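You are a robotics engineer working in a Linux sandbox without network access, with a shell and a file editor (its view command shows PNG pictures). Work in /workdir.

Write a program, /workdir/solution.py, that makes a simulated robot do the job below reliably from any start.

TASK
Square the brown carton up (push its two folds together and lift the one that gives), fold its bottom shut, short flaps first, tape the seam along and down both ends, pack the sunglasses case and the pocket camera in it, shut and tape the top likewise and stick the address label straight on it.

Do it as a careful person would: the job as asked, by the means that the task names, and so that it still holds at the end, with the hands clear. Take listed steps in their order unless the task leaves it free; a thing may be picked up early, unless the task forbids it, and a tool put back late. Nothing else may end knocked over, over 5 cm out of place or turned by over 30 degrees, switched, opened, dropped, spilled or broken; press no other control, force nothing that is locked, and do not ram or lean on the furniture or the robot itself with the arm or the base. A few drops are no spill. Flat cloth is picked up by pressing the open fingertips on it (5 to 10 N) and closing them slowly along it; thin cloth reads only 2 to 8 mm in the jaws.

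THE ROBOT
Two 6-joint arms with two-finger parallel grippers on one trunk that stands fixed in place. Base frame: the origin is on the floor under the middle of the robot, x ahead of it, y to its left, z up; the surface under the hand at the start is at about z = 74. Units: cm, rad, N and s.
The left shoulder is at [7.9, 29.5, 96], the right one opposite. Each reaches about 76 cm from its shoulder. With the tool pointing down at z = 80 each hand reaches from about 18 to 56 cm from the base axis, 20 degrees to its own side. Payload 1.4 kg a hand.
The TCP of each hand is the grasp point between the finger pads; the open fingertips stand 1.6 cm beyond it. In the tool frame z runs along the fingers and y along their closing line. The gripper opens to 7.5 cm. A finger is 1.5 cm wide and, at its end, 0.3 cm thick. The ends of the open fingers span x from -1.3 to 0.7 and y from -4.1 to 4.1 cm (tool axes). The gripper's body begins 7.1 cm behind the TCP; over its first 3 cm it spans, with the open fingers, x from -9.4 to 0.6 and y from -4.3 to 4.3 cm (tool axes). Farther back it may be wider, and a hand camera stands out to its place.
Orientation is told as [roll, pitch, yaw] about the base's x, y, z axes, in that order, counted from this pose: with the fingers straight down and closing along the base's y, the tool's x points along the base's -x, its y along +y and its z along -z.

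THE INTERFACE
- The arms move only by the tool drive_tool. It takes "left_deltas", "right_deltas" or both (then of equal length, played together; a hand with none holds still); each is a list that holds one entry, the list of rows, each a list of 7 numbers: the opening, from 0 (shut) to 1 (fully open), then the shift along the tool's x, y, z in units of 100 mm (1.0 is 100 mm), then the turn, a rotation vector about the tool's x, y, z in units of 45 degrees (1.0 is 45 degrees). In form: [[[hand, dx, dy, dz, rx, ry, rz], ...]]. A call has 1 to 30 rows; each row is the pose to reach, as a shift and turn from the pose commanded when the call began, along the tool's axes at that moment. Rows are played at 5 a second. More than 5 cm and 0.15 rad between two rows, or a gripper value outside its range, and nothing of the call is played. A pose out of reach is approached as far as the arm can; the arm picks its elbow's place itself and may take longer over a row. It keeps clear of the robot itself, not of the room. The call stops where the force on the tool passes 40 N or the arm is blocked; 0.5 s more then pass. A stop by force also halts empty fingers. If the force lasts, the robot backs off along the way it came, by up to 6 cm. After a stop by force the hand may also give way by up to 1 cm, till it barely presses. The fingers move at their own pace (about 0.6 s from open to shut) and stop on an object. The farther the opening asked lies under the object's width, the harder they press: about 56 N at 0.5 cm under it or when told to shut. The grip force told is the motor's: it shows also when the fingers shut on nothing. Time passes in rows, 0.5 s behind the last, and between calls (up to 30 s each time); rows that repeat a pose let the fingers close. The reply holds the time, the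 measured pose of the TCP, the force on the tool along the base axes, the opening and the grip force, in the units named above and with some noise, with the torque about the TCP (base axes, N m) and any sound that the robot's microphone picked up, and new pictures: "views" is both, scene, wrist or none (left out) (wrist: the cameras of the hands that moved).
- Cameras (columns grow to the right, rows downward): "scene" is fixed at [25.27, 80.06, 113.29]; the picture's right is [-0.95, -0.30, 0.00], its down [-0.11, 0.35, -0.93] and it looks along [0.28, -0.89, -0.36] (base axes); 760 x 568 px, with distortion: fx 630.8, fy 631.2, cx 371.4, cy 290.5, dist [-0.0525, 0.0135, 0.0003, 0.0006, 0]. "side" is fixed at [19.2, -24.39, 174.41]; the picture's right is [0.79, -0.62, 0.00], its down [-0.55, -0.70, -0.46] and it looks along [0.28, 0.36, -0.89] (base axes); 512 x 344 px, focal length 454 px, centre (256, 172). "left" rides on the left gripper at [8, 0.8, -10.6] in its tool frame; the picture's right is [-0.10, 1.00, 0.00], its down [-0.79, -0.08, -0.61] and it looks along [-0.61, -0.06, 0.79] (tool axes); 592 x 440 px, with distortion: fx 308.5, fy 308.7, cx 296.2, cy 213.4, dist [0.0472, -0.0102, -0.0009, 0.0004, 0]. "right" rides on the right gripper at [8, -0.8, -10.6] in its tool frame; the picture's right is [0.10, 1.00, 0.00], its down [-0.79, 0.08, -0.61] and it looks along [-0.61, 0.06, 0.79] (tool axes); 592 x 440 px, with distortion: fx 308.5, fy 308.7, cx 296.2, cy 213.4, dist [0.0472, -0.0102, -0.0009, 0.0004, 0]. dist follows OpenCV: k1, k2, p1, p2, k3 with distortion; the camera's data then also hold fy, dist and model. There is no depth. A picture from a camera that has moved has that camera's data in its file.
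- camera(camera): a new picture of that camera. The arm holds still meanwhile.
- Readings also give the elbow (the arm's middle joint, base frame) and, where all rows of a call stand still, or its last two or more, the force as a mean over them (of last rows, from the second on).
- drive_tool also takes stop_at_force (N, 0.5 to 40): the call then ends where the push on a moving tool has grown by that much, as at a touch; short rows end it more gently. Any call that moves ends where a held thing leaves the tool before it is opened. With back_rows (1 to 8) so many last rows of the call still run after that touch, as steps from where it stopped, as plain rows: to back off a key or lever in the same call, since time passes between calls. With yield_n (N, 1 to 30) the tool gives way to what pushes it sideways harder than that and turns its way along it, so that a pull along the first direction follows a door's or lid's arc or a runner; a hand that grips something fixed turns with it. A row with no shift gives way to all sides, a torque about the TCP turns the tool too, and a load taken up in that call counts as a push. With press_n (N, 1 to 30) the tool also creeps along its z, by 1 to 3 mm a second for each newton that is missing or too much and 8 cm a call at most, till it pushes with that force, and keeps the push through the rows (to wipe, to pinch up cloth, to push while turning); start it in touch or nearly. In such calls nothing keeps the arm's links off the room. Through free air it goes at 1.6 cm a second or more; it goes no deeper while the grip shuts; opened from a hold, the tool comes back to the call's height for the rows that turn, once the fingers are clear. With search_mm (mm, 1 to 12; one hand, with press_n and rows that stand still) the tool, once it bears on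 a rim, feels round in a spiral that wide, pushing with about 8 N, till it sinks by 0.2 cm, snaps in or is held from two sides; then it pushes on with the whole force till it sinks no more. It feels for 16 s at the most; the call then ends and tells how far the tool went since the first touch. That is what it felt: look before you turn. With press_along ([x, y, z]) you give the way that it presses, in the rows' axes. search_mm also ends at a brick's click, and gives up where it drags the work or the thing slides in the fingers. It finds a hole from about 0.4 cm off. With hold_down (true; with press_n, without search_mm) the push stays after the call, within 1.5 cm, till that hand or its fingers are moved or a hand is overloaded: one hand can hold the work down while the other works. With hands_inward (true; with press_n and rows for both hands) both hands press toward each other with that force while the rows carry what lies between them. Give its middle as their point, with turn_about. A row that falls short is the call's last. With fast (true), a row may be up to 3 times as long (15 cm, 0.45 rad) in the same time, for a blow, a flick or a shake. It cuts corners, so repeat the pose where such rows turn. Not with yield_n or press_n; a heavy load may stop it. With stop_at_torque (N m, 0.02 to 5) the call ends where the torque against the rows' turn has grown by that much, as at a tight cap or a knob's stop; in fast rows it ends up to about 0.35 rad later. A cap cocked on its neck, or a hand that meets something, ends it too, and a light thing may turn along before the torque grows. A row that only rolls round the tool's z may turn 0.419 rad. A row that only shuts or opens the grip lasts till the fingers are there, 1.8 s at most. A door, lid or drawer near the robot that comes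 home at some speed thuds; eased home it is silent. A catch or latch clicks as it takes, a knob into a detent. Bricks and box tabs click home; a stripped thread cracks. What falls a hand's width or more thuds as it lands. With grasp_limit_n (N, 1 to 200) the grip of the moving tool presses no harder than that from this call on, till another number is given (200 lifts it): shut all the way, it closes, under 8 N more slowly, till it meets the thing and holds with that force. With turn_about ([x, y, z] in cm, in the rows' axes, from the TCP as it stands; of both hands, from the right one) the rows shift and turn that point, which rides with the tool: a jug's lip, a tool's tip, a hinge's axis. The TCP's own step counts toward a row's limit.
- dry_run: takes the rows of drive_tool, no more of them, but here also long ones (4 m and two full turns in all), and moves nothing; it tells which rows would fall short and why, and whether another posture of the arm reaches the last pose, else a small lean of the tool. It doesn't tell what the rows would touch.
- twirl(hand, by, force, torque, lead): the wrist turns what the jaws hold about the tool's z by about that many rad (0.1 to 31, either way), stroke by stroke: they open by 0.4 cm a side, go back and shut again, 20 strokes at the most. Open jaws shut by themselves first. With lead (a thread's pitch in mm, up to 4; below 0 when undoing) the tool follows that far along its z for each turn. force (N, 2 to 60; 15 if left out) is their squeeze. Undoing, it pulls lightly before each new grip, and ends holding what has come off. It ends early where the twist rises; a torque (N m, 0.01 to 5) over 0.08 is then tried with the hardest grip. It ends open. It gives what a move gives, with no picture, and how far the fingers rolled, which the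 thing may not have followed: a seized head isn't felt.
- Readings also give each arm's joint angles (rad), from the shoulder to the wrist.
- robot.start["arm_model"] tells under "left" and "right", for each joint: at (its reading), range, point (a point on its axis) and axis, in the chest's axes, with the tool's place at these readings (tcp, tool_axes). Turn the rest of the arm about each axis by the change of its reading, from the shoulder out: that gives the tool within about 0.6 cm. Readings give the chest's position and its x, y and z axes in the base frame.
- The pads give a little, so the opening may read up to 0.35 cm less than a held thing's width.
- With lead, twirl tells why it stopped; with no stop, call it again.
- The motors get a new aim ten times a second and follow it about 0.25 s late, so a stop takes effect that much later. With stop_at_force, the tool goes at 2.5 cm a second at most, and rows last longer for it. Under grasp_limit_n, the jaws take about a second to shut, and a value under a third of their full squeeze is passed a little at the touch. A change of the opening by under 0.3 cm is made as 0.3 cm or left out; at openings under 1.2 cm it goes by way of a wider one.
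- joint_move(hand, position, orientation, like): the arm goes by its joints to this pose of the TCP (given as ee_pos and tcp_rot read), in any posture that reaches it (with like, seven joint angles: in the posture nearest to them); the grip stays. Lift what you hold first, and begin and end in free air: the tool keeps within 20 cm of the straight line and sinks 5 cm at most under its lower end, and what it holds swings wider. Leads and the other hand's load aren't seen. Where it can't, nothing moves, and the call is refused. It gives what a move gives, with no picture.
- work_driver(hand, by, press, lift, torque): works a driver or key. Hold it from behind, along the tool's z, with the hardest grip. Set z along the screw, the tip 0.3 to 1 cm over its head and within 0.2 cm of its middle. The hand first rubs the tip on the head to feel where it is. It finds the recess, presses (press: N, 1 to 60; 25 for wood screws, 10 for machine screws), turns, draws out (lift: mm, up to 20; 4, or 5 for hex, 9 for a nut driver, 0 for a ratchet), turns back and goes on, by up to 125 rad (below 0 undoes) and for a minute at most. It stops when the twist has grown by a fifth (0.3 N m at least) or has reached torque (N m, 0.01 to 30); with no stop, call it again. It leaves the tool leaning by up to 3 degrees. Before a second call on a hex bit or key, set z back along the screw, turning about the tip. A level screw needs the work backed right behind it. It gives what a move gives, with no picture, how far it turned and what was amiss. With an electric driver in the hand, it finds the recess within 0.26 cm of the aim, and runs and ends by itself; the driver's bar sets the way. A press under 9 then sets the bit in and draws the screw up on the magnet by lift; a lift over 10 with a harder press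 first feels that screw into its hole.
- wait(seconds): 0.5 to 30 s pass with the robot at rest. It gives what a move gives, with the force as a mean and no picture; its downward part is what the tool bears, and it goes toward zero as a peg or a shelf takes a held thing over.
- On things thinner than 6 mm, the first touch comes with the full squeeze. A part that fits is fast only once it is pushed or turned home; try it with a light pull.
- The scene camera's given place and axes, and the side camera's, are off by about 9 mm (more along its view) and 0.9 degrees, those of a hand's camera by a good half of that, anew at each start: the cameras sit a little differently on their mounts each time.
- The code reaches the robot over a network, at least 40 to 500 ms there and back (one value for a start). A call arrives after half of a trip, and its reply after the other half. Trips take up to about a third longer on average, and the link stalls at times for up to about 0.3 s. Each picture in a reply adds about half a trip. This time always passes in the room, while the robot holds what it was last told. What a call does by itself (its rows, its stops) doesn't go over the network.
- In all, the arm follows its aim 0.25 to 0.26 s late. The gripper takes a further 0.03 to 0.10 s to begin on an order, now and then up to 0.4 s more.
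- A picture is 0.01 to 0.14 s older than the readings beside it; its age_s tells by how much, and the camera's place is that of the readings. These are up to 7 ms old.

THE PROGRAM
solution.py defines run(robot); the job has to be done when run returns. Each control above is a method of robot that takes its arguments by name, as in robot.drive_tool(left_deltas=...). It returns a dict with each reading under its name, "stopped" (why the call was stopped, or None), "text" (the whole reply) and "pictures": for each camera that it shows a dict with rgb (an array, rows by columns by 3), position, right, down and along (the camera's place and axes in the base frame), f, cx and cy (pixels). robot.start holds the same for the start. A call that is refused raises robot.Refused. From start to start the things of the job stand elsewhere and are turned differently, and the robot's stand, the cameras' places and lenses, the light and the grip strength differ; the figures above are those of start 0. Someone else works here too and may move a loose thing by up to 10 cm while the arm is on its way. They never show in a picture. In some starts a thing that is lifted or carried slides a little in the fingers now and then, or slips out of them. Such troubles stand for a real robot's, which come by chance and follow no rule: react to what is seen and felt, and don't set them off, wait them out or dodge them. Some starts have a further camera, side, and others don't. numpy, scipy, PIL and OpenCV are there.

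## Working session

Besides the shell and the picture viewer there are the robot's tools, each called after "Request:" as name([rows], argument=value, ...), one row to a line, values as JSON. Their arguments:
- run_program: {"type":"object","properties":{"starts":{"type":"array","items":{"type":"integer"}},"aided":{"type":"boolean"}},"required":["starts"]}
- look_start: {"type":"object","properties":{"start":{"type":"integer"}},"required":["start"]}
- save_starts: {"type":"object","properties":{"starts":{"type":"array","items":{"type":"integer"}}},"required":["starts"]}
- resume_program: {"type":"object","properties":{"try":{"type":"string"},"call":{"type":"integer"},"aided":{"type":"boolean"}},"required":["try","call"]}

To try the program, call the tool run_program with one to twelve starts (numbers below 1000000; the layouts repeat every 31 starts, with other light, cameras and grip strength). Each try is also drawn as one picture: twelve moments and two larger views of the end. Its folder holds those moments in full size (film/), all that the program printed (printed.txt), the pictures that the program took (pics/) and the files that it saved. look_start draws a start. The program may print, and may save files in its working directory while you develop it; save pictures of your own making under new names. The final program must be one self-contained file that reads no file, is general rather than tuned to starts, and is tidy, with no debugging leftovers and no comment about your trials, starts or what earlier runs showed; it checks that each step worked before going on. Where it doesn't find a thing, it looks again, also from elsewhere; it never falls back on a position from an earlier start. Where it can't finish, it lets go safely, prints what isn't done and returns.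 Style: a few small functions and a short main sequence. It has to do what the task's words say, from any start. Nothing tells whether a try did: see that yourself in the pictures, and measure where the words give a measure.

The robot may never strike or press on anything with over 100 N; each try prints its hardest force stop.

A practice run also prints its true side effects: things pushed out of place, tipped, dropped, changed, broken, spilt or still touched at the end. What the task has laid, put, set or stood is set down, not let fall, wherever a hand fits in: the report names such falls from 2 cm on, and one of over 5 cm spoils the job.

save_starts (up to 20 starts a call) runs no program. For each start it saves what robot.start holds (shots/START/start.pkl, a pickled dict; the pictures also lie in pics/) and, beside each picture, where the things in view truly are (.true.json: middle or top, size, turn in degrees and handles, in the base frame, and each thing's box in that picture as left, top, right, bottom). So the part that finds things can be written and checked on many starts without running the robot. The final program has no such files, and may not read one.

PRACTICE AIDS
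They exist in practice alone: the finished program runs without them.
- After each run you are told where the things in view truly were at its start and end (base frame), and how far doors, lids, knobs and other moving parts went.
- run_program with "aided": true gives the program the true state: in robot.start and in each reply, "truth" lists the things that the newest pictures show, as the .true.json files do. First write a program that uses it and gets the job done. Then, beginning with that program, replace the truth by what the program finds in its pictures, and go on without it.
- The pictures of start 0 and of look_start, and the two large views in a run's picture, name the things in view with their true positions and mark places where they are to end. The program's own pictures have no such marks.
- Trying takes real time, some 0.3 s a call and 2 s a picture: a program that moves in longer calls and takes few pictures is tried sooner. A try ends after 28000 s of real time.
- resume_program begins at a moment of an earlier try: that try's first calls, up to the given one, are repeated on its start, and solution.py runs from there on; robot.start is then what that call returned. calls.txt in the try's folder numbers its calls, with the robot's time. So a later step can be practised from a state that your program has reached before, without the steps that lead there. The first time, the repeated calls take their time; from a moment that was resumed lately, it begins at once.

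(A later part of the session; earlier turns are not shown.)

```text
truly, parts that move: brown carton back bottom flap turns from 90 (shut) to 0 (open) degrees: 0 at the start, -5.5 to 90.3 on the way, 90 at the end; brown carton front bottom flap turns from 90 (shut) to 0 (open) degrees: 0 at the start, 0 to 90.4 on the way, 90 at the end; brown carton left bottom flap turns from 90 (shut) to 0 (open) degrees: 0 at the start, 0 to 147.5 on the way, 89.7 at the end; brown carton back wall turns from 90 (shut) to 0 (open) degrees: 178 at the start, 45 to 178 on the way, 90.4 at the end; brown carton left wall turns from 90 (shut) to 0 (open) degrees: 2 at the start, 2 to 135 on the way, 89.6 at the end; brown carton right wall turns from 90 (shut) to 0 (open) degrees: 2 at the start, 2 to 135 on the way, 89.6 at the end; brown carton left top flap turns from 90 (shut) to 0 (open) degrees: 0 at the start, 0 to 138.2 on the way, 89.9 at the end; brown carton back top flap turns from 90 (shut) to 0 (open) degrees: 0 at the start, -2.2 to 90.3 on the way, 90.2 at the end
The carton is packed, taped and labelled.

start 233: the program ran to its end; ended at 1765 s after 958 calls; force stops 0; side effects: none; picture: runs/096_start233/film.png
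truly, at the start (base frame, cm): brown carton middle [47.0, 10.2, 74.2], turned -90.0 degrees; sunglasses case middle [36.1, -36.8, 77.1], turned -12.0 degrees; brown carton inside top [42.5, 10.2, 81.3], turned -90.0 degrees; pocket camera middle [34.4, -44.9, 76.9], turned -12.0 degrees; address label middle [38.5, -25.3, 82.7], turned -12.0 degrees; label feeder middle [39.0, -22.7, 78.9], turned -12.0 degrees; lost property board middle [37.0, -32.4, 74.6], turned -12.0 degrees; brown carton back bottom flap middle [38.4, -3.8, 75.1], turned to 0.0 degrees (shut 90.0, open 0.0); brown carton front bottom flap middle [38.4, 10.2, 74.2], turned to 0.0 degrees (shut 90.0, open 0.0); brown carton left bottom flap middle [38.8, 13.2, 74.8], turned to 0.0 degrees (shut 90.0, open 0.0); brown carton right bottom flap middle [38.8, -6.8, 74.4], turned to -0.0 degrees (shut 90.0, open 0.0); brown carton back wall middle [47.0, -3.8, 75.1], turned to 178.0 degrees (shut 90.0, open 0.0); brown carton right wall middle [47.0, -6.8, 74.4], turned to 2.0 degrees (shut 90.0, open 0.0); brown carton left wall middle [47.0, 13.2, 74.8], turned to 2.0 degrees (shut 90.0, open 0.0); brown carton right top flap middle [55.2, -6.8, 74.4], turned to -0.0 degrees (shut 90.0, open 0.0); brown carton back top flap middle [55.6, -3.8, 75.1], turned to 0.0 degrees (shut 90.0, open 0.0)
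truly, at the end (base frame, cm): brown carton middle [43.5, -4.0, 79.2], turned -129.0 degrees; sunglasses case middle [35.3, 3.7, 76.6], turned -130.0 degrees; brown carton inside top [38.0, 0.5, 74.8], turned -129.0 degrees; pocket camera middle [41.5, -1.1, 76.4], turned -131.0 degrees; address label middle [39.6, -0.9, 84.5], turned -38.0 degrees; brown carton right top flap middle [33.8, -4.6, 83.9], turned to 90.0 degrees (shut 90.0, open 0.0); brown carton back top flap middle [35.1, 2.8, 84.3], turned to 90.2 degrees (shut 90.0, open 0.0); brown carton right wall middle [31.5, -7.4, 79.2], turned to 89.7 degrees (shut 90.0, open 0.0); brown carton back wall middle [32.3, 5.0, 79.2], turned to 90.3 degrees (shut 90.0, open 0.0); brown carton left top flap middle [42.1, 5.7, 83.9], turned to 90.0 degrees (shut 90.0, open 0.0); brown carton front top flap middle [40.8, -1.7, 84.3], turned to 90.3 degrees (shut 90.0, open 0.0); label feeder middle [38.8, -22.6, 78.9], turned -11.0 degrees; brown carton left wall middle [44.3, 8.4, 79.2], turned to 89.7 degrees (shut 90.0, open 0.0); brown carton back bottom flap middle [35.1, 2.8, 74.2], turned to 90.0 degrees (shut 90.0, open 0.0); lost property board middle [36.9, -32.4, 74.6], turned -11.0 degrees; brown carton left bottom flap middle [42.1, 5.7, 74.5], turned to 89.7 degrees (shut 90.0, open 0.0)
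truly, parts that move: brown carton back bottom flap turns from 90 (shut) to 0 (open) degrees: 0 at the start, -5.6 to 90.3 on the way, 90 at the end; brown carton front bottom flap turns from 90 (shut) to 0 (open) degrees: 0 at the start, 0 to 90.4 on the way, 90 at the end; brown carton left bottom flap turns from 90 (shut) to 0 (open) degrees: 0 at the start, 0 to 147 on the way, 89.7 at the end; brown carton right bottom flap turns from 90 (shut) to 0 (open) degrees: -0 at the start, -0.1 to 148.1 on the way, 89.7 at the end; brown carton back wall turns from 90 (shut) to 0 (open) degrees: 178 at the start, 45 to 178 on the way, 90.3 at the end; brown carton right wall turns from 90 (shut) to 0 (open) degrees: 2 at the start, 2 to 135 on the way, 89.7 at the end; brown carton left wall turns from 90 (shut) to 0 (open) degrees: 2 at the start, 2 to 135 on the way, 89.7 at the end; brown carton right top flap turns from 90 (shut) to 0 (open) degrees: -0 at the start, -0.1 to 138.3 on the way, 90 at the end
The carton is packed, taped and labelled.

start 235: the program ran to its end; ended at 1534 s after 967 calls; force stops 0; side effects: none; picture: runs/096_start235/film.png
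truly, at the start (base frame, cm): brown carton middle [51.5, 15.4, 74.2], turned -95.0 degrees; sunglasses case middle [45.6, -34.1, 77.1], turned 9.0 degrees; brown carton inside top [47.1, 15.8, 81.3], turned -95.0 degrees; pocket camera middle [46.9, -42.3, 76.9], turned 9.0 degrees; address label middle [43.9, -22.4, 82.7], turned 9.0 degrees; label feeder middle [43.5, -19.8, 78.9], turned 9.0 degrees; lost property board middle [45.0, -29.6, 74.6], turned 9.0 degrees; brown carton front bottom flap middle [42.9, 16.2, 74.2], turned to 0.0 degrees (shut 90.0, open 0.0); brown carton back bottom flap middle [41.6, 2.3, 75.1], turned to 0.0 degrees (shut 90.0, open 0.0); brown carton left bottom flap middle [43.6, 19.2, 74.8], turned to 0.0 degrees (shut 90.0, open 0.0); brown carton right bottom flap middle [41.7, -0.8, 74.4], turned to -0.0 degrees (shut 90.0, open 0.0); brown carton back wall middle [50.2, 1.5, 75.1], turned to 178.0 degrees (shut 90.0, open 0.0); brown carton left wall middle [51.8, 18.4, 74.8], turned to 2.0 degrees (shut 90.0, open 0.0); brown carton right wall middle [49.9, -1.6, 74.4], turned to 2.0 degrees (shut 90.0, open 0.0); brown carton left top flap middle [60.0, 17.6, 74.8], turned to 0.0 degrees (shut 90.0, open 0.0); brown carton front top flap middle [60.1, 14.6, 74.2], turned to 0.0 degrees (shut 90.0, open 0.0)
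truly, at the end (base frame, cm): brown carton middle [46.3, -3.0, 79.2], turned -133.0 degrees; sunglasses case middle [38.2, 4.7, 76.6], turned -133.0 degrees; brown carton inside top [41.0, 1.8, 74.8], turned -133.0 degrees; pocket camera middle [44.3, 0.3, 76.4], turned -133.0 degrees; address label middle [42.7, 0.1, 84.5], turned -42.0 degrees; brown carton right top flap middle [36.5, -3.0, 83.9], turned to 90.0 degrees (shut 90.0, open 0.0); brown carton back top flap middle [38.3, 4.2, 84.3], turned to 90.2 degrees (shut 90.0, open 0.0); brown carton right wall middle [34.1, -5.7, 79.2], turned to 89.5 degrees (shut 90.0, open 0.0); brown carton back wall middle [35.7, 6.6, 79.2], turned to 90.5 degrees (shut 90.0, open 0.0); brown carton left top flap middle [45.5, 6.7, 83.9], turned to 90.0 degrees (shut 90.0, open 0.0); brown carton front top flap middle [43.7, -0.6, 84.3], turned to 90.3 degrees (shut 90.0, open 0.0); label feeder middle [43.5, -19.8, 78.9], turned 9.0 degrees; brown carton left wall middle [47.9, 9.3, 79.2], turned to 89.5 degrees (shut 90.0, open 0.0); brown carton back bottom flap middle [38.3, 4.2, 74.2], turned to 90.0 degrees (shut 90.0, open 0.0); brown carton left bottom flap middle [45.5, 6.7, 74.5], turned to 89.7 degrees (shut 90.0, open 0.0); lost property board middle [45.0, -29.6, 74.6], turned 9.0 degrees
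truly, parts that move: brown carton front bottom flap turns from 90 (shut) to 0 (open) degrees: 0 at the start, 0 to 90.3 on the way, 90 at the end; brown carton back bottom flap turns from 90 (shut) to 0 (open) degrees: 0 at the start, -5.3 to 90.3 on the way, 90 at the end; brown carton left bottom flap turns from 90 (shut) to 0 (open) degrees: 0 at the start, 0 to 147.4 on the way, 89.7 at the end; brown carton right bottom flap turns from 90 (shut) to 0 (open) degrees: -0 at the start, -0 to 148 on the way, 89.7 at the end; brown carton back wall turns from 90 (shut) to 0 (open) degrees: 178 at the start, 45 to 178 on the way, 90.5 at the end; brown carton left wall turns from 90 (shut) to 0 (open) degrees: 2 at the start, 2 to 135 on the way, 89.5 at the end; brown carton right wall turns from 90 (shut) to 0 (open) degrees: 2 at the start, 2 to 135 on the way, 89.5 at the end; brown carton left top flap turns from 90 (shut) to 0 (open) degrees: 0 at the start, 0 to 138.2 on the way, 90 at the end
The carton is packed, taped and labelled.

start 205: the program ran to its end; ended at 1613 s after 994 calls; force stops 0; side effects: none; picture: runs/096_start205/film.png
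truly, at the start (base frame, cm): brown carton middle [39.9, 15.4, 74.2], turned -96.0 degrees; sunglasses case middle [42.2, -23.9, 77.1], turned -172.0 degrees; brown carton inside top [35.5, 15.8, 81.3], turned -96.0 degrees; pocket camera middle [41.0, -15.6, 76.9], turned -172.0 degrees; address label middle [43.9, -35.5, 82.7], turned -172.0 degrees; brown carton back bottom flap middle [29.9, 2.3, 75.1], turned to 0.0 degrees (shut 90.0, open 0.0); brown carton right bottom flap middle [30.0, -0.7, 74.4], turned to -0.0 degrees (shut 90.0, open 0.0); lost property board middle [42.8, -28.3, 74.6], turned -172.0 degrees; brown carton front bottom flap middle [31.3, 16.2, 74.2], turned to 0.0 degrees (shut 90.0, open 0.0); brown carton left bottom flap middle [32.0, 19.2, 74.8], turned to 0.0 degrees (shut 90.0, open 0.0); brown carton back wall middle [38.5, 1.4, 75.1], turned to 178.0 degrees (shut 90.0, open 0.0); label feeder middle [44.2, -38.1, 78.9], turned -172.0 degrees; brown carton right wall middle [38.2, -1.6, 74.4], turned to 2.0 degrees (shut 90.0, open 0.0); brown carton left wall middle [40.2, 18.3, 74.8], turned to 2.0 degrees (shut 90.0, open 0.0); brown carton right top flap middle [46.4, -2.4, 74.4], turned to -0.0 degrees (shut 90.0, open 0.0); brown carton back top flap middle [47.1, 0.6, 75.1], turned to 0.0 degrees (shut 90.0, open 0.0)
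truly, at the end (base frame, cm): brown carton middle [45.9, -1.8, 79.2], turned -131.0 degrees; sunglasses case middle [38.3, 6.1, 76.6], turned 47.0 degrees; brown carton inside top [40.5, 2.9, 74.8], turned -131.0 degrees; pocket camera middle [43.7, 1.4, 76.4], turned 48.0 degrees; address label middle [42.1, 1.1, 84.5], turned -42.0 degrees; brown carton back top flap middle [37.7, 5.2, 84.3], turned to 90.2 degrees (shut 90.0, open 0.0); brown carton right top flap middle [36.1, -2.1, 83.9], turned to 90.0 degrees (shut 90.0, open 0.0); brown carton back wall middle [35.0, 7.6, 79.2], turned to 90.2 degrees (shut 90.0, open 0.0); brown carton right wall middle [33.8, -4.8, 79.2], turned to 89.8 degrees (shut 90.0, open 0.0); brown carton left top flap middle [44.8, 7.9, 83.9], turned to 90.0 degrees (shut 90.0, open 0.0); brown carton front top flap middle [43.2, 0.5, 84.3], turned to 90.3 degrees (shut 90.0, open 0.0); brown carton left wall middle [47.1, 10.6, 79.2], turned to 89.8 degrees (shut 90.0, open 0.0); brown carton back bottom flap middle [37.7, 5.2, 74.2], turned to 90.0 degrees (shut 90.0, open 0.0); lost property board middle [42.8, -28.3, 74.6], turned -172.0 degrees; brown carton left bottom flap middle [44.8, 7.9, 74.5], turned to 89.7 degrees (shut 90.0, open 0.0); label feeder middle [44.2, -38.1, 78.9], turned -172.0 degrees
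truly, parts that move: brown carton back bottom flap turns from 90 (shut) to 0 (open) degrees: 0 at the start, -23.5 to 90.3 on the way, 90 at the end; brown carton right bottom flap turns from 90 (shut) to 0 (open) degrees: -0 at the start, -0 to 148.2 on the way, 89.7 at the end; brown carton front bottom flap turns from 90 (shut) to 0 (open) degrees: 0 at the start, -1.1 to 90.4 on the way, 90 at the end; brown carton left bottom flap turns from 90 (shut) to 0 (open) degrees: 0 at the start, 0 to 146.4 on the way, 89.7 at the end; brown carton back wall turns from 90 (shut) to 0 (open) degrees: 178 at the start, 45 to 178 on the way, 90.2 at the end; brown carton right wall turns from 90 (shut) to 0 (open) degrees: 2 at the start, 2 to 135 on the way, 89.8 at the end; brown carton left wall turns from 90 (shut) to 0 (open) degrees: 2 at the start, 2 to 135 on the way, 89.8 at the end; brown carton right top flap turns from 90 (shut) to 0 (open) degrees: -0 at the start, -0 to 138.3 on the way, 90 at the end
tape_seam: the tape gun has slid in the jaws
The carton is packed, taped and labelled.

start 206: the program ran to its end; ended at 1775 s after 979 calls; force stops 0; side effects: none; picture: runs/096_start206/film.png
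truly, at the start (base frame, cm): brown carton middle [46.5, 12.5, 74.2], turned -78.0 degrees; sunglasses case middle [47.6, -28.4, 77.1], turned -89.0 degrees; brown carton inside top [42.1, 11.7, 81.3], turned -78.0 degrees; pocket camera middle [39.3, -28.5, 76.9], turned -89.0 degrees; address label middle [59.4, -28.2, 82.7], turned -89.0 degrees; brown carton left bottom flap middle [37.8, 13.8, 74.8], turned to 0.0 degrees (shut 90.0, open 0.0); brown carton front bottom flap middle [38.1, 10.8, 74.2], turned to 0.0 degrees (shut 90.0, open 0.0); brown carton left wall middle [45.9, 15.5, 74.8], turned to 2.0 degrees (shut 90.0, open 0.0); brown carton back bottom flap middle [40.9, -2.9, 75.1], turned to 0.0 degrees (shut 90.0, open 0.0); brown carton right bottom flap middle [41.8, -5.8, 74.4], turned to -0.0 degrees (shut 90.0, open 0.0); brown carton back wall middle [49.3, -1.2, 75.1], turned to 178.0 degrees (shut 90.0, open 0.0); brown carton left top flap middle [54.0, 17.1, 74.8], turned to 0.0 degrees (shut 90.0, open 0.0); blue tape gun middle [42.3, 33.5, 78.1], turned 1.0 degrees; brown carton front top flap middle [55.0, 14.3, 74.2], turned to 0.0 degrees (shut 90.0, open 0.0); brown carton right wall middle [49.9, -4.1, 74.4], turned to 2.0 degrees (shut 90.0, open 0.0); tape gun board middle [43.0, 33.5, 74.6], turned -89.0 degrees
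truly, at the end (base frame, cm): brown carton middle [44.8, -3.9, 79.2], turned -132.0 degrees; sunglasses case middle [36.6, 3.8, 76.6], turned 47.0 degrees; brown carton inside top [39.4, 0.9, 74.8], turned -132.0 degrees; pocket camera middle [42.4, -1.1, 76.4], turned 52.0 degrees; address label middle [37.4, 2.0, 84.5], turned -40.0 degrees; brown carton right top flap middle [35.0, -4.0, 83.9], turned to 89.9 degrees (shut 90.0, open 0.0); brown carton back top flap middle [36.7, 3.3, 84.3], turned to 90.2 degrees (shut 90.0, open 0.0); brown carton right wall middle [32.6, -6.7, 79.2], turned to 89.7 degrees (shut 90.0, open 0.0); brown carton back wall middle [34.0, 5.7, 79.2], turned to 90.3 degrees (shut 90.0, open 0.0); brown carton left top flap middle [43.8, 5.8, 83.9], turned to 89.9 degrees (shut 90.0, open 0.0); brown carton front top flap middle [42.1, -1.5, 84.3], turned to 90.2 degrees (shut 90.0, open 0.0); brown carton left wall middle [46.2, 8.5, 79.2], turned to 89.7 degrees (shut 90.0, open 0.0); brown carton back bottom flap middle [36.7, 3.3, 74.2], turned to 90.0 degrees (shut 90.0, open 0.0); brown carton left bottom flap middle [43.8, 5.8, 74.5], turned to 89.7 degrees (shut 90.0, open 0.0); blue tape gun middle [42.4, 33.6, 78.1], turned 1.0 degrees; brown carton front bottom flap middle [42.1, -1.5, 74.2], turned to 90.0 degrees (shut 90.0, open 0.0)
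truly, parts that move: brown carton left bottom flap turns from 90 (shut) to 0 (open) degrees: 0 at the start, 0 to 146.8 on the way, 89.7 at the end; brown carton front bottom flap turns from 90 (shut) to 0 (open) degrees: 0 at the start, 0 to 90.4 on the way, 90 at the end; brown carton left wall turns from 90 (shut) to 0 (open) degrees: 2 at the start, 2 to 135 on the way, 89.7 at the end; brown carton back bottom flap turns from 90 (shut) to 0 (open) degrees: 0 at the start, -10.5 to 90.3 on the way, 90 at the end; brown carton right bottom flap turns from 90 (shut) to 0 (open) degrees: -0 at the start, -0 to 148 on the way, 89.7 at the end; brown carton back wall turns from 90 (shut) to 0 (open) degrees: 178 at the start, 45 to 178 on the way, 90.3 at the end; brown carton left top flap turns from 90 (shut) to 0 (open) degrees: 0 at the start, 0 to 138.2 on the way, 89.9 at the end; brown carton front top flap turns from 90 (shut) to 0 (open) degrees: 0 at the start, -2.7 to 90.4 on the way, 90.2 at the end
pack_camera: the camera is not in the jaws
The carton is packed, taped and labelled.

start 207: the program ran to its end; ended at 1548 s after 960 calls; force stops 0; side effects: none; picture: runs/096_start207/film.png
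truly, at the start (base frame, cm): brown carton middle [47.8, 28.0, 74.2], turned -85.0 degrees; sunglasses case middle [54.8, -18.7, 77.1], turned -104.0 degrees; brown carton inside top [43.3, 27.6, 81.3], turned -85.0 degrees; pocket camera middle [46.8, -16.7, 76.9], turned -104.0 degrees; address label middle [66.3, -21.5, 82.7], turned -104.0 degrees; brown carton back bottom flap middle [40.3, 13.3, 75.1], turned to 0.0 degrees (shut 90.0, open 0.0); brown carton front bottom flap middle [39.1, 27.3, 74.2], turned to 0.0 degrees (shut 90.0, open 0.0); brown carton left bottom flap middle [39.3, 30.3, 74.8], turned to 0.0 degrees (shut 90.0, open 0.0); brown carton right bottom flap middle [40.9, 10.3, 74.4], turned to -0.0 degrees (shut 90.0, open 0.0); brown carton back wall middle [48.9, 14.0, 75.1], turned to 178.0 degrees (shut 90.0, open 0.0); brown carton left wall middle [47.5, 31.0, 74.8], turned to 2.0 degrees (shut 90.0, open 0.0); brown carton right wall middle [49.1, 11.0, 74.4], turned to 2.0 degrees (shut 90.0, open 0.0); brown carton back top flap middle [57.5, 14.7, 75.1], turned to 0.0 degrees (shut 90.0, open 0.0); brown carton front top flap middle [56.4, 28.7, 74.2], turned to 0.0 degrees (shut 90.0, open 0.0); brown carton left top flap middle [55.7, 31.6, 74.8], turned to 0.0 degrees (shut 90.0, open 0.0); brown carton right top flap middle [57.3, 11.7, 74.4], turned to -0.0 degrees (shut 90.0, open 0.0)
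truly, at the end (base frame, cm): brown carton middle [46.3, -3.6, 79.2], turned -131.0 degrees; sunglasses case middle [38.0, 4.1, 76.6], turned -132.0 degrees; brown carton inside top [40.8, 1.1, 74.8], turned -131.0 degrees; pocket camera middle [44.0, -0.6, 76.4], turned 48.0 degrees; address label middle [42.8, -0.7, 84.5], turned -39.0 degrees; brown carton right top flap middle [36.5, -3.9, 83.9], turned to 90.0 degrees (shut 90.0, open 0.0); brown carton back top flap middle [38.0, 3.4, 84.3], turned to 90.2 degrees (shut 90.0, open 0.0); brown carton right wall middle [34.1, -6.7, 79.2], turned to 89.5 degrees (shut 90.0, open 0.0); brown carton back wall middle [35.3, 5.7, 79.2], turned to 90.5 degrees (shut 90.0, open 0.0); brown carton left top flap middle [45.1, 6.1, 83.9], turned to 90.0 degrees (shut 90.0, open 0.0); brown carton front top flap middle [43.6, -1.3, 84.3], turned to 90.3 degrees (shut 90.0, open 0.0); brown carton left wall middle [47.4, 8.8, 79.2], turned to 89.5 degrees (shut 90.0, open 0.0); brown carton back bottom flap middle [38.0, 3.4, 74.2], turned to 90.0 degrees (shut 90.0, open 0.0); brown carton left bottom flap middle [45.1, 6.1, 74.5], turned to 89.7 degrees (shut 90.0, open 0.0); brown carton front bottom flap middle [43.6, -1.3, 74.2], turned to 90.0 degrees (shut 90.0, open 0.0)
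truly, parts that move: brown carton back bottom flap turns from 90 (shut) to 0 (open) degrees: 0 at the start, -5.5 to 90.3 on the way, 90 at the end; brown carton front bottom flap turns from 90 (shut) to 0 (open) degrees: 0 at the start, 0 to 90.3 on the way, 90 at the end; brown carton left bottom flap turns from 90 (shut) to 0 (open) degrees: 0 at the start, 0 to 147.9 on the way, 89.7 at the end; brown carton right bottom flap turns from 90 (shut) to 0 (open) degrees: -0 at the start, -0 to 148.4 on the way, 89.7 at the end; brown carton back wall turns from 90 (shut) to 0 (open) degrees: 178 at the start, 45 to 178 on the way, 90.5 at the end; brown carton left wall turns from 90 (shut) to 0 (open) degrees: 2 at the start, 2 to 135 on the way, 89.5 at the end; brown carton right wall turns from 90 (shut) to 0 (open) degrees: 2 at the start, 2 to 135 on the way, 89.5 at the end; brown carton back top flap turns from 90 (shut) to 0 (open) degrees: 0 at the start, -0.1 to 90.3 on the way, 90.2 at the end
The carton is packed, taped and labelled.

start 213: the program ran to its end; ended at 1602 s after 953 calls; force stops 0; side effects: none; picture: runs/096_start213/film.png
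truly, at the start (base frame, cm): brown carton middle [46.1, 19.8, 74.2], turned -90.0 degrees; sunglasses case middle [38.5, -19.0, 77.1], turned -107.0 degrees; brown carton inside top [41.7, 19.8, 81.3], turned -90.0 degrees; pocket camera middle [30.6, -16.6, 76.9], turned -107.0 degrees; address label middle [49.8, -22.4, 82.7], turned -107.0 degrees; brown carton left bottom flap middle [37.9, 22.8, 74.8], turned to 0.0 degrees (shut 90.0, open 0.0); brown carton front bottom flap middle [37.5, 19.8, 74.2], turned to 0.0 degrees (shut 90.0, open 0.0); brown carton back bottom flap middle [37.5, 5.8, 75.1], turned to 0.0 degrees (shut 90.0, open 0.0); brown carton right bottom flap middle [37.9, 2.8, 74.4], turned to -0.0 degrees (shut 90.0, open 0.0); brown carton left wall middle [46.1, 22.8, 74.8], turned to 2.0 degrees (shut 90.0, open 0.0); brown carton back wall middle [46.2, 5.8, 75.1], turned to 178.0 degrees (shut 90.0, open 0.0); brown carton right wall middle [46.2, 2.7, 74.4], turned to 2.0 degrees (shut 90.0, open 0.0); lost property board middle [42.8, -20.3, 74.6], turned -107.0 degrees; brown carton left top flap middle [54.4, 22.8, 74.8], turned to 0.0 degrees (shut 90.0, open 0.0); label feeder middle [52.3, -23.2, 78.9], turned -107.0 degrees; brown carton front top flap middle [54.8, 19.8, 74.2], turned to 0.0 degrees (shut 90.0, open 0.0)
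truly, at the end (base frame, cm): brown carton middle [45.1, -0.1, 79.2], turned -131.0 degrees; sunglasses case middle [36.9, 7.6, 76.6], turned 48.0 degrees; brown carton inside top [39.7, 4.7, 74.8], turned -131.0 degrees; pocket camera middle [42.1, 2.2, 76.4], turned 48.0 degrees; address label middle [41.1, 3.5, 84.5], turned -42.0 degrees; brown carton back top flap middle [36.9, 7.0, 84.3], turned to 90.2 degrees (shut 90.0, open 0.0); brown carton right top flap middle [35.3, -0.3, 83.9], turned to 89.9 degrees (shut 90.0, open 0.0); brown carton back wall middle [34.2, 9.3, 79.2], turned to 90.4 degrees (shut 90.0, open 0.0); brown carton left top flap middle [44.0, 9.6, 83.9], turned to 89.9 degrees (shut 90.0, open 0.0); brown carton right wall middle [32.9, -3.0, 79.2], turned to 89.6 degrees (shut 90.0, open 0.0); brown carton front top flap middle [42.4, 2.3, 84.3], turned to 90.3 degrees (shut 90.0, open 0.0); brown carton left wall middle [46.3, 12.3, 79.2], turned to 89.6 degrees (shut 90.0, open 0.0); brown carton back bottom flap middle [36.9, 7.0, 74.2], turned to 90.0 degrees (shut 90.0, open 0.0); lost property board middle [42.8, -20.3, 74.6], turned -107.0 degrees; brown carton left bottom flap middle [44.0, 9.6, 74.5], turned to 89.7 degrees (shut 90.0, open 0.0); brown carton front bottom flap middle [42.4, 2.3, 74.2], turned to 90.0 degrees (shut 90.0, open 0.0)
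truly, parts that move: brown carton left bottom flap turns from 90 (shut) to 0 (open) degrees: 0 at the start, 0 to 147.5 on the way, 89.7 at the end; brown carton front bottom flap turns from 90 (shut) to 0 (open) degrees: 0 at the start, 0 to 90.3 on the way, 90 at the end; brown carton back bottom flap turns from 90 (shut) to 0 (open) degrees: 0 at the start, -6.9 to 90.3 on the way, 90 at the end; brown carton right bottom flap turns from 90 (shut) to 0 (open) degrees: -0 at the start, -0 to 147.9 on the way, 89.7 at the end; brown carton left wall turns from 90 (shut) to 0 (open) degrees: 2 at the start, 2 to 135 on the way, 89.6 at the end; brown carton back wall turns from 90 (shut) to 0 (open) degrees: 178 at the start, 45 to 178 on the way, 90.4 at the end; brown carton right wall turns from 90 (shut) to 0 (open) degrees: 2 at the start, 2 to 135 on the way, 89.6 at the end; brown carton left top flap turns from 90 (shut) to 0 (open) degrees: 0 at the start, 0 to 138.2 on the way, 89.9 at the end
The carton is packed, taped and labelled.

start 214: the program ran to its end; ended at 1603 s after 1026 calls; force stops 2, the hardest at 40 N; side effects: none; picture: runs/096_start214/film.png
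truly, at the start (base frame, cm): brown carton middle [44.3, 16.4, 74.2], turned -90.0 degrees; sunglasses case middle [37.7, -19.9, 77.1], turned -93.0 degrees; brown carton inside top [39.9, 16.4, 81.3], turned -90.0 degrees; pocket camera middle [29.4, -19.5, 76.9], turned -93.0 degrees; address label middle [49.4, -20.5, 82.7], turned -93.0 degrees; brown carton back bottom flap middle [35.8, 2.4, 75.1], turned to 0.0 degrees (shut 90.0, open 0.0); brown carton front bottom flap middle [35.7, 16.3, 74.2], turned to 0.0 degrees (shut 90.0, open 0.0); brown carton left bottom flap middle [36.1, 19.4, 74.8], turned to 0.0 degrees (shut 90.0, open 0.0); brown carton right bottom flap middle [36.2, -0.7, 74.4], turned to -0.0 degrees (shut 90.0, open 0.0); brown carton back wall middle [44.4, 2.4, 75.1], turned to 178.0 degrees (shut 90.0, open 0.0); brown carton left wall middle [44.3, 19.4, 74.8], turned to 2.0 degrees (shut 90.0, open 0.0); brown carton right wall middle [44.5, -0.6, 74.4], turned to 2.0 degrees (shut 90.0, open 0.0); lost property board middle [42.1, -20.1, 74.6], turned -93.0 degrees; brown carton back top flap middle [53.1, 2.5, 75.1], turned to 0.0 degrees (shut 90.0, open 0.0); brown carton left top flap middle [52.6, 19.5, 74.8], turned to 0.0 degrees (shut 90.0, open 0.0); brown carton front top flap middle [53.0, 16.5, 74.2], turned to 0.0 degrees (shut 90.0, open 0.0)
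truly, at the end (base frame, cm): brown carton middle [44.6, 0.3, 79.2], turned -129.0 degrees; sunglasses case middle [36.3, 7.8, 76.6], turned 53.0 degrees; brown carton inside top [39.0, 4.9, 74.8], turned -129.0 degrees; pocket camera middle [42.9, 3.4, 76.4], turned 49.0 degrees; address label middle [41.0, 2.9, 84.5], turned -39.0 degrees; brown carton back top flap middle [36.2, 7.1, 84.3], turned to 90.2 degrees (shut 90.0, open 0.0); brown carton right top flap middle [34.8, -0.3, 83.9], turned to 90.0 degrees (shut 90.0, open 0.0); brown carton back wall middle [33.4, 9.4, 79.2], turned to 90.4 degrees (shut 90.0, open 0.0); brown carton left top flap middle [43.2, 9.9, 83.9], turned to 90.0 degrees (shut 90.0, open 0.0); brown carton right wall middle [32.5, -3.0, 79.2], turned to 89.6 degrees (shut 90.0, open 0.0); brown carton front top flap middle [41.8, 2.6, 84.3], turned to 90.3 degrees (shut 90.0, open 0.0); brown carton left wall middle [45.4, 12.7, 79.2], turned to 89.6 degrees (shut 90.0, open 0.0); brown carton back bottom flap middle [36.2, 7.1, 74.2], turned to 90.0 degrees (shut 90.0, open 0.0); lost property board middle [42.1, -20.1, 74.6], turned -93.0 degrees; brown carton left bottom flap middle [43.2, 9.9, 74.5], turned to 89.7 degrees (shut 90.0, open 0.0); brown carton front bottom flap middle [41.8, 2.6, 74.2], turned to 90.0 degrees (shut 90.0, open 0.0)
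truly, parts that move: brown carton back bottom flap turns from 90 (shut) to 0 (open) degrees: 0 at the start, -24.6 to 90.3 on the way, 90 at the end; brown carton front bottom flap turns from 90 (shut) to 0 (open) degrees: 0 at the start, 0 to 90.4 on the way, 90 at the end; brown carton left bottom flap turns from 90 (shut) to 0 (open) degrees: 0 at the start, 0 to 146.5 on the way, 89.7 at the end; brown carton right bottom flap turns from 90 (shut) to 0 (open) degrees: -0 at the start, -0 to 149.1 on the way, 89.7 at the end; brown carton back wall turns from 90 (shut) to 0 (open) degrees: 178 at the start, 45 to 178 on the way, 90.4 at the end; brown carton left wall turns from 90 (shut) to 0 (open) degrees: 2 at the start, 2 to 135 on the way, 89.6 at the end; brown carton right wall turns from 90 (shut) to 0 (open) degrees: 2 at the start, 2 to 135 on the way, 89.6 at the end; brown carton back top flap turns from 90 (shut) to 0 (open) degrees: 0 at the start, -1.2 to 90.3 on the way, 90.2 at the end
square_up: stopped in row 7 (right hand): the force on the tool passed its limit at 40 N (the readings are from after the stop); the commanded pose is now the measured one
square_up: stopped in row 6 (right hand): the force on the tool passed its limit at 40 N (the readings are from after the stop); the commanded pose is now the measured one
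The carton is packed, taped and labelled.

start 215: the program ran to its end; ended at 1636 s after 969 calls; force stops 0; side effects: none; picture: runs/096_start215/film.png
truly, at the start (base frame, cm): brown carton middle [38.1, 20.6, 74.2], turned -58.0 degrees; sunglasses case middle [37.4, -23.5, 77.1], turned -75.0 degrees; brown carton inside top [34.3, 18.3, 81.3], turned -58.0 degrees; pocket camera middle [29.4, -25.6, 76.9], turned -75.0 degrees; address label middle [48.8, -20.5, 82.7], turned -75.0 degrees; brown carton left bottom flap middle [29.5, 18.9, 74.8], turned to 0.0 degrees (shut 90.0, open 0.0); brown carton front bottom flap middle [30.7, 16.1, 74.2], turned to 0.0 degrees (shut 90.0, open 0.0); brown carton back bottom flap middle [38.1, 4.2, 75.1], turned to 0.0 degrees (shut 90.0, open 0.0); brown carton left wall middle [36.5, 23.2, 74.8], turned to 2.0 degrees (shut 90.0, open 0.0); brown carton back wall middle [45.4, 8.7, 75.1], turned to 178.0 degrees (shut 90.0, open 0.0); brown carton right bottom flap middle [40.0, 1.8, 74.4], turned to -0.0 degrees (shut 90.0, open 0.0); lost property board middle [41.8, -22.4, 74.6], turned -75.0 degrees; brown carton right wall middle [47.0, 6.1, 74.4], turned to 2.0 degrees (shut 90.0, open 0.0); brown carton left top flap middle [43.5, 27.5, 74.8], turned to 0.0 degrees (shut 90.0, open 0.0); brown carton front top flap middle [45.4, 25.1, 74.2], turned to 0.0 degrees (shut 90.0, open 0.0); label feeder middle [51.4, -19.9, 78.9], turned -75.0 degrees
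truly, at the end (base frame, cm): brown carton middle [44.0, -3.5, 79.2], turned -131.0 degrees; sunglasses case middle [35.8, 3.7, 76.6], turned 51.0 degrees; brown carton inside top [38.6, 1.2, 74.8], turned -131.0 degrees; pocket camera middle [41.9, -0.7, 76.4], turned 51.0 degrees; address label middle [40.4, -0.4, 84.5], turned -38.0 degrees; brown carton right top flap middle [34.2, -3.9, 83.9], turned to 90.0 degrees (shut 90.0, open 0.0); brown carton back top flap middle [35.8, 3.5, 84.3], turned to 90.2 degrees (shut 90.0, open 0.0); brown carton right wall middle [31.9, -6.6, 79.2], turned to 89.5 degrees (shut 90.0, open 0.0); brown carton back wall middle [33.1, 5.8, 79.2], turned to 90.5 degrees (shut 90.0, open 0.0); brown carton left top flap middle [42.9, 6.1, 83.9], turned to 90.0 degrees (shut 90.0, open 0.0); brown carton front top flap middle [41.3, -1.2, 84.3], turned to 90.3 degrees (shut 90.0, open 0.0); brown carton right bottom flap middle [34.2, -3.9, 74.5], turned to 89.7 degrees (shut 90.0, open 0.0); brown carton left wall middle [45.2, 8.9, 79.2], turned to 89.5 degrees (shut 90.0, open 0.0); brown carton back bottom flap middle [35.8, 3.5, 74.2], turned to 90.0 degrees (shut 90.0, open 0.0); lost property board middle [41.8, -22.4, 74.6], turned -75.0 degrees; brown carton left bottom flap middle [42.9, 6.1, 74.5], turned to 89.7 degrees (shut 90.0, open 0.0)
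truly, parts that move: brown carton left bottom flap turns from 90 (shut) to 0 (open) degrees: 0 at the start, 0 to 147.4 on the way, 89.7 at the end; brown carton front bottom flap turns from 90 (shut) to 0 (open) degrees: 0 at the start, 0 to 90.3 on the way, 90 at the end; brown carton back bottom flap turns from 90 (shut) to 0 (open) degrees: 0 at the start, -14.8 to 90.3 on the way, 90 at the end; brown carton left wall turns from 90 (shut) to 0 (open) degrees: 2 at the start, 2 to 135 on the way, 89.5 at the end; brown carton back wall turns from 90 (shut) to 0 (open) degrees: 178 at the start, 45 to 178 on the way, 90.5 at the end; brown carton right bottom flap turns from 90 (shut) to 0 (open) degrees: -0 at the start, -0 to 148.9 on the way, 89.7 at the end; brown carton right wall turns from 90 (shut) to 0 (open) degrees: 2 at the start, 2 to 135 on the way, 89.5 at the end; brown carton left top flap turns from 90 (shut) to 0 (open) degrees: 0 at the start, 0 to 138.2 on the way, 90 at the end
The carton is packed, taped and labelled.

start 216: the program ran to its end; ended at 1549 s after 987 calls; force stops 0; side effects: none; picture: runs/096_start216/film.png
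truly, at the start (base frame, cm): brown carton middle [51.9, 10.0, 74.2], turned -95.0 degrees; sunglasses case middle [55.3, -28.4, 77.1], turned -88.0 degrees; brown carton inside top [47.5, 10.4, 81.3], turned -95.0 degrees; pocket camera middle [47.0, -28.7, 76.9], turned -88.0 degrees; address label middle [67.1, -28.0, 82.7], turned -88.0 degrees; brown carton back bottom flap middle [42.0, -3.1, 75.1], turned to 0.0 degrees (shut 90.0, open 0.0); brown carton front bottom flap middle [43.3, 10.8, 74.2], turned to 0.0 degrees (shut 90.0, open 0.0); brown carton left bottom flap middle [44.0, 13.8, 74.8], turned to 0.0 degrees (shut 90.0, open 0.0); brown carton right bottom flap middle [42.1, -6.1, 74.4], turned to -0.0 degrees (shut 90.0, open 0.0); brown carton back wall middle [50.6, -3.9, 75.1], turned to 178.0 degrees (shut 90.0, open 0.0); brown carton left wall middle [52.2, 13.0, 74.8], turned to 2.0 degrees (shut 90.0, open 0.0); brown carton right wall middle [50.3, -6.9, 74.4], turned to 2.0 degrees (shut 90.0, open 0.0); lost property board middle [59.7, -28.3, 74.6], turned -88.0 degrees; brown carton right top flap middle [58.5, -7.7, 74.4], turned to -0.0 degrees (shut 90.0, open 0.0); brown carton back top flap middle [59.2, -4.7, 75.1], turned to 0.0 degrees (shut 90.0, open 0.0); brown carton left top flap middle [60.4, 12.2, 74.8], turned to 0.0 degrees (shut 90.0, open 0.0)
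truly, at the end (base frame, cm): brown carton middle [50.4, -4.1, 79.2], turned -132.0 degrees; sunglasses case middle [42.9, 3.9, 76.6], turned 47.0 degrees; brown carton inside top [45.1, 0.7, 74.8], turned -132.0 degrees; pocket camera middle [48.0, -1.1, 76.4], turned 47.0 degrees; address label middle [46.8, -1.1, 84.5], turned -42.0 degrees; brown carton right top flap middle [40.6, -4.2, 83.9], turned to 90.0 degrees (shut 90.0, open 0.0); brown carton back top flap middle [42.3, 3.1, 84.3], turned to 90.2 degrees (shut 90.0, open 0.0); brown carton right wall middle [38.2, -6.9, 79.2], turned to 89.6 degrees (shut 90.0, open 0.0); brown carton back wall middle [39.7, 5.5, 79.2], turned to 90.4 degrees (shut 90.0, open 0.0); brown carton left top flap middle [49.5, 5.6, 83.9], turned to 90.0 degrees (shut 90.0, open 0.0); brown carton front top flap middle [47.8, -1.7, 84.3], turned to 90.3 degrees (shut 90.0, open 0.0); brown carton back bottom flap middle [42.3, 3.1, 74.2], turned to 90.0 degrees (shut 90.0, open 0.0); brown carton left wall middle [51.9, 8.2, 79.2], turned to 89.6 degrees (shut 90.0, open 0.0); brown carton left bottom flap middle [49.5, 5.6, 74.5], turned to 89.7 degrees (shut 90.0, open 0.0)
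truly, parts that move: brown carton back bottom flap turns from 90 (shut) to 0 (open) degrees: 0 at the start, -10 to 90.3 on the way, 90 at the end; brown carton front bottom flap turns from 90 (shut) to 0 (open) degrees: 0 at the start, -0.8 to 90.3 on the way, 90 at the end; brown carton left bottom flap turns from 90 (shut) to 0 (open) degrees: 0 at the start, -1 to 147.2 on the way, 89.7 at the end; brown carton right bottom flap turns from 90 (shut) to 0 (open) degrees: -0 at the start, -0 to 147.8 on the way, 89.7 at the end; brown carton back wall turns from 90 (shut) to 0 (open) degrees: 178 at the start, 45 to 178 on the way, 90.4 at the end; brown carton left wall turns from 90 (shut) to 0 (open) degrees: 2 at the start, 2 to 135 on the way, 89.6 at the end; brown carton right wall turns from 90 (shut) to 0 (open) degrees: 2 at the start, 2 to 135 on the way, 89.6 at the end; brown carton right top flap turns from 90 (shut) to 0 (open) degrees: -0 at the start, -0.5 to 138.3 on the way, 90 at the end
stand_up: the flap is not in the jaws
pack_camera: the camera is not in the jaws
The carton is packed, taped and labelled.
```

```bash
cd /workdir && cmp solution.py tmp/solution_096.py && ls runs/096_start248/pics/*.png | xargs -n1 basename | sort -n | sed 's/.png//; s/_left/l/; s/_right/r/' | tail -n +24 | tr '\n' ' '
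```

```text
071r 075l 080r 084l 085r 098l 099r 120l 121r 155l 156r 171l 172r 188l 189r 205l 206r 231l 232r 245l 246r 260l 261r 264r 281l 282r 344l 345r 348r 353l 358l 371l 375l 376r 379l 383l 395r 427r 479l 480r 484r 488l 489r 502l 503r 519l 520r 533l 534r 547l 548r 551r 570r 589r 593r 619l 620r 629l 630r 633r 655r 658r 675r 679r 704l 705r 718l 719r 733l 734r 750l 751r 774l 775r 788l 789r 804l 805r 820l 821r 873l 874r 877l 881r 885l 886r 889l 893l 897l 907r 941r 993l 994r 997r 1002l 1006l 1020l 1023l 1024r 1037l 1038r 1041r 1044l 1045r 1059l 1101l 1102r 1104l 1105r 1108l 
```

```bash
cd /workdir && dev/pm 096_start248 0.55 4 548-593 620 630-675 705 1024
```

```text
13
```

View /workdir/tmp/m.png

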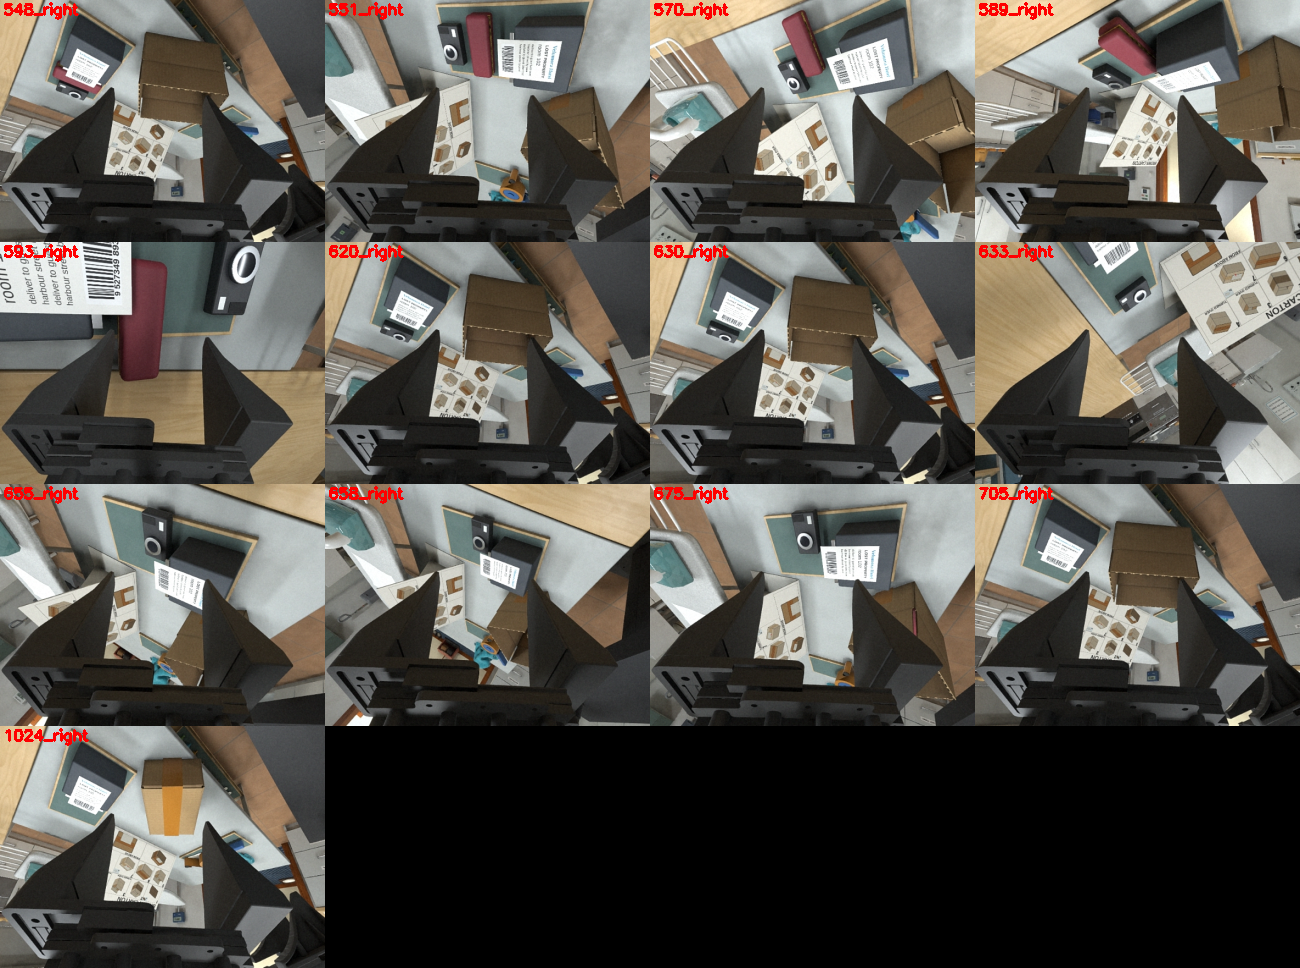

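```bash
cd /workdir && dev/pm 096_start248 0.5 4 719 874 886 994 1024 1038 1045 1102; sed -n '/^def carry_between/,/^def slide_carton/p;/^def on_short_wall/,/^def carry_between/p' src/c_steps.py
```

```text
8
def on_short_wall(hand, middle, R, force=0.0, gap=0.0):
    inward = -hand.side * middle.R[:, 1]
    return Way(middle.p - (LONG / 2 + BOARD + gap) * inward, R, 0, force * inward)


def carry_between(job, places, axes, force):
def carry_between(job, places, axes, force):
    """Clamp the carton's short walls between two fingertips and take the point midway through the places."""
    rig, gap = job.rig, 0.0

    def held(k, **options):
        return {hand: on_short_wall(hand, places[k], axes[hand][k], **options) for hand in rig.hands}
    approach(job, held(0, gap=2.8))
    for _ in range(2):
        rig.move(held(0, force=force, gap=gap), step=1, hold=2)
        gap += (norm(rig.left.p - rig.right.p) - norm(rig.left.way.p - rig.right.way.p)) / 2
        job.note("held", gap)
    expect(abs(gap - 0.4) < 1.2, "the carton is not between the fingertips")
    for k in range(1, len(places)):
        rig.move(held(k, force=force, gap=gap), step=1.2, hold=1, steer=0.4)
        job.note("carried")
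    rig.move(held(-1, gap=2.8), step=1)
    withdraw(job, *rig.hands)


def slide_carton(job, spot):
```

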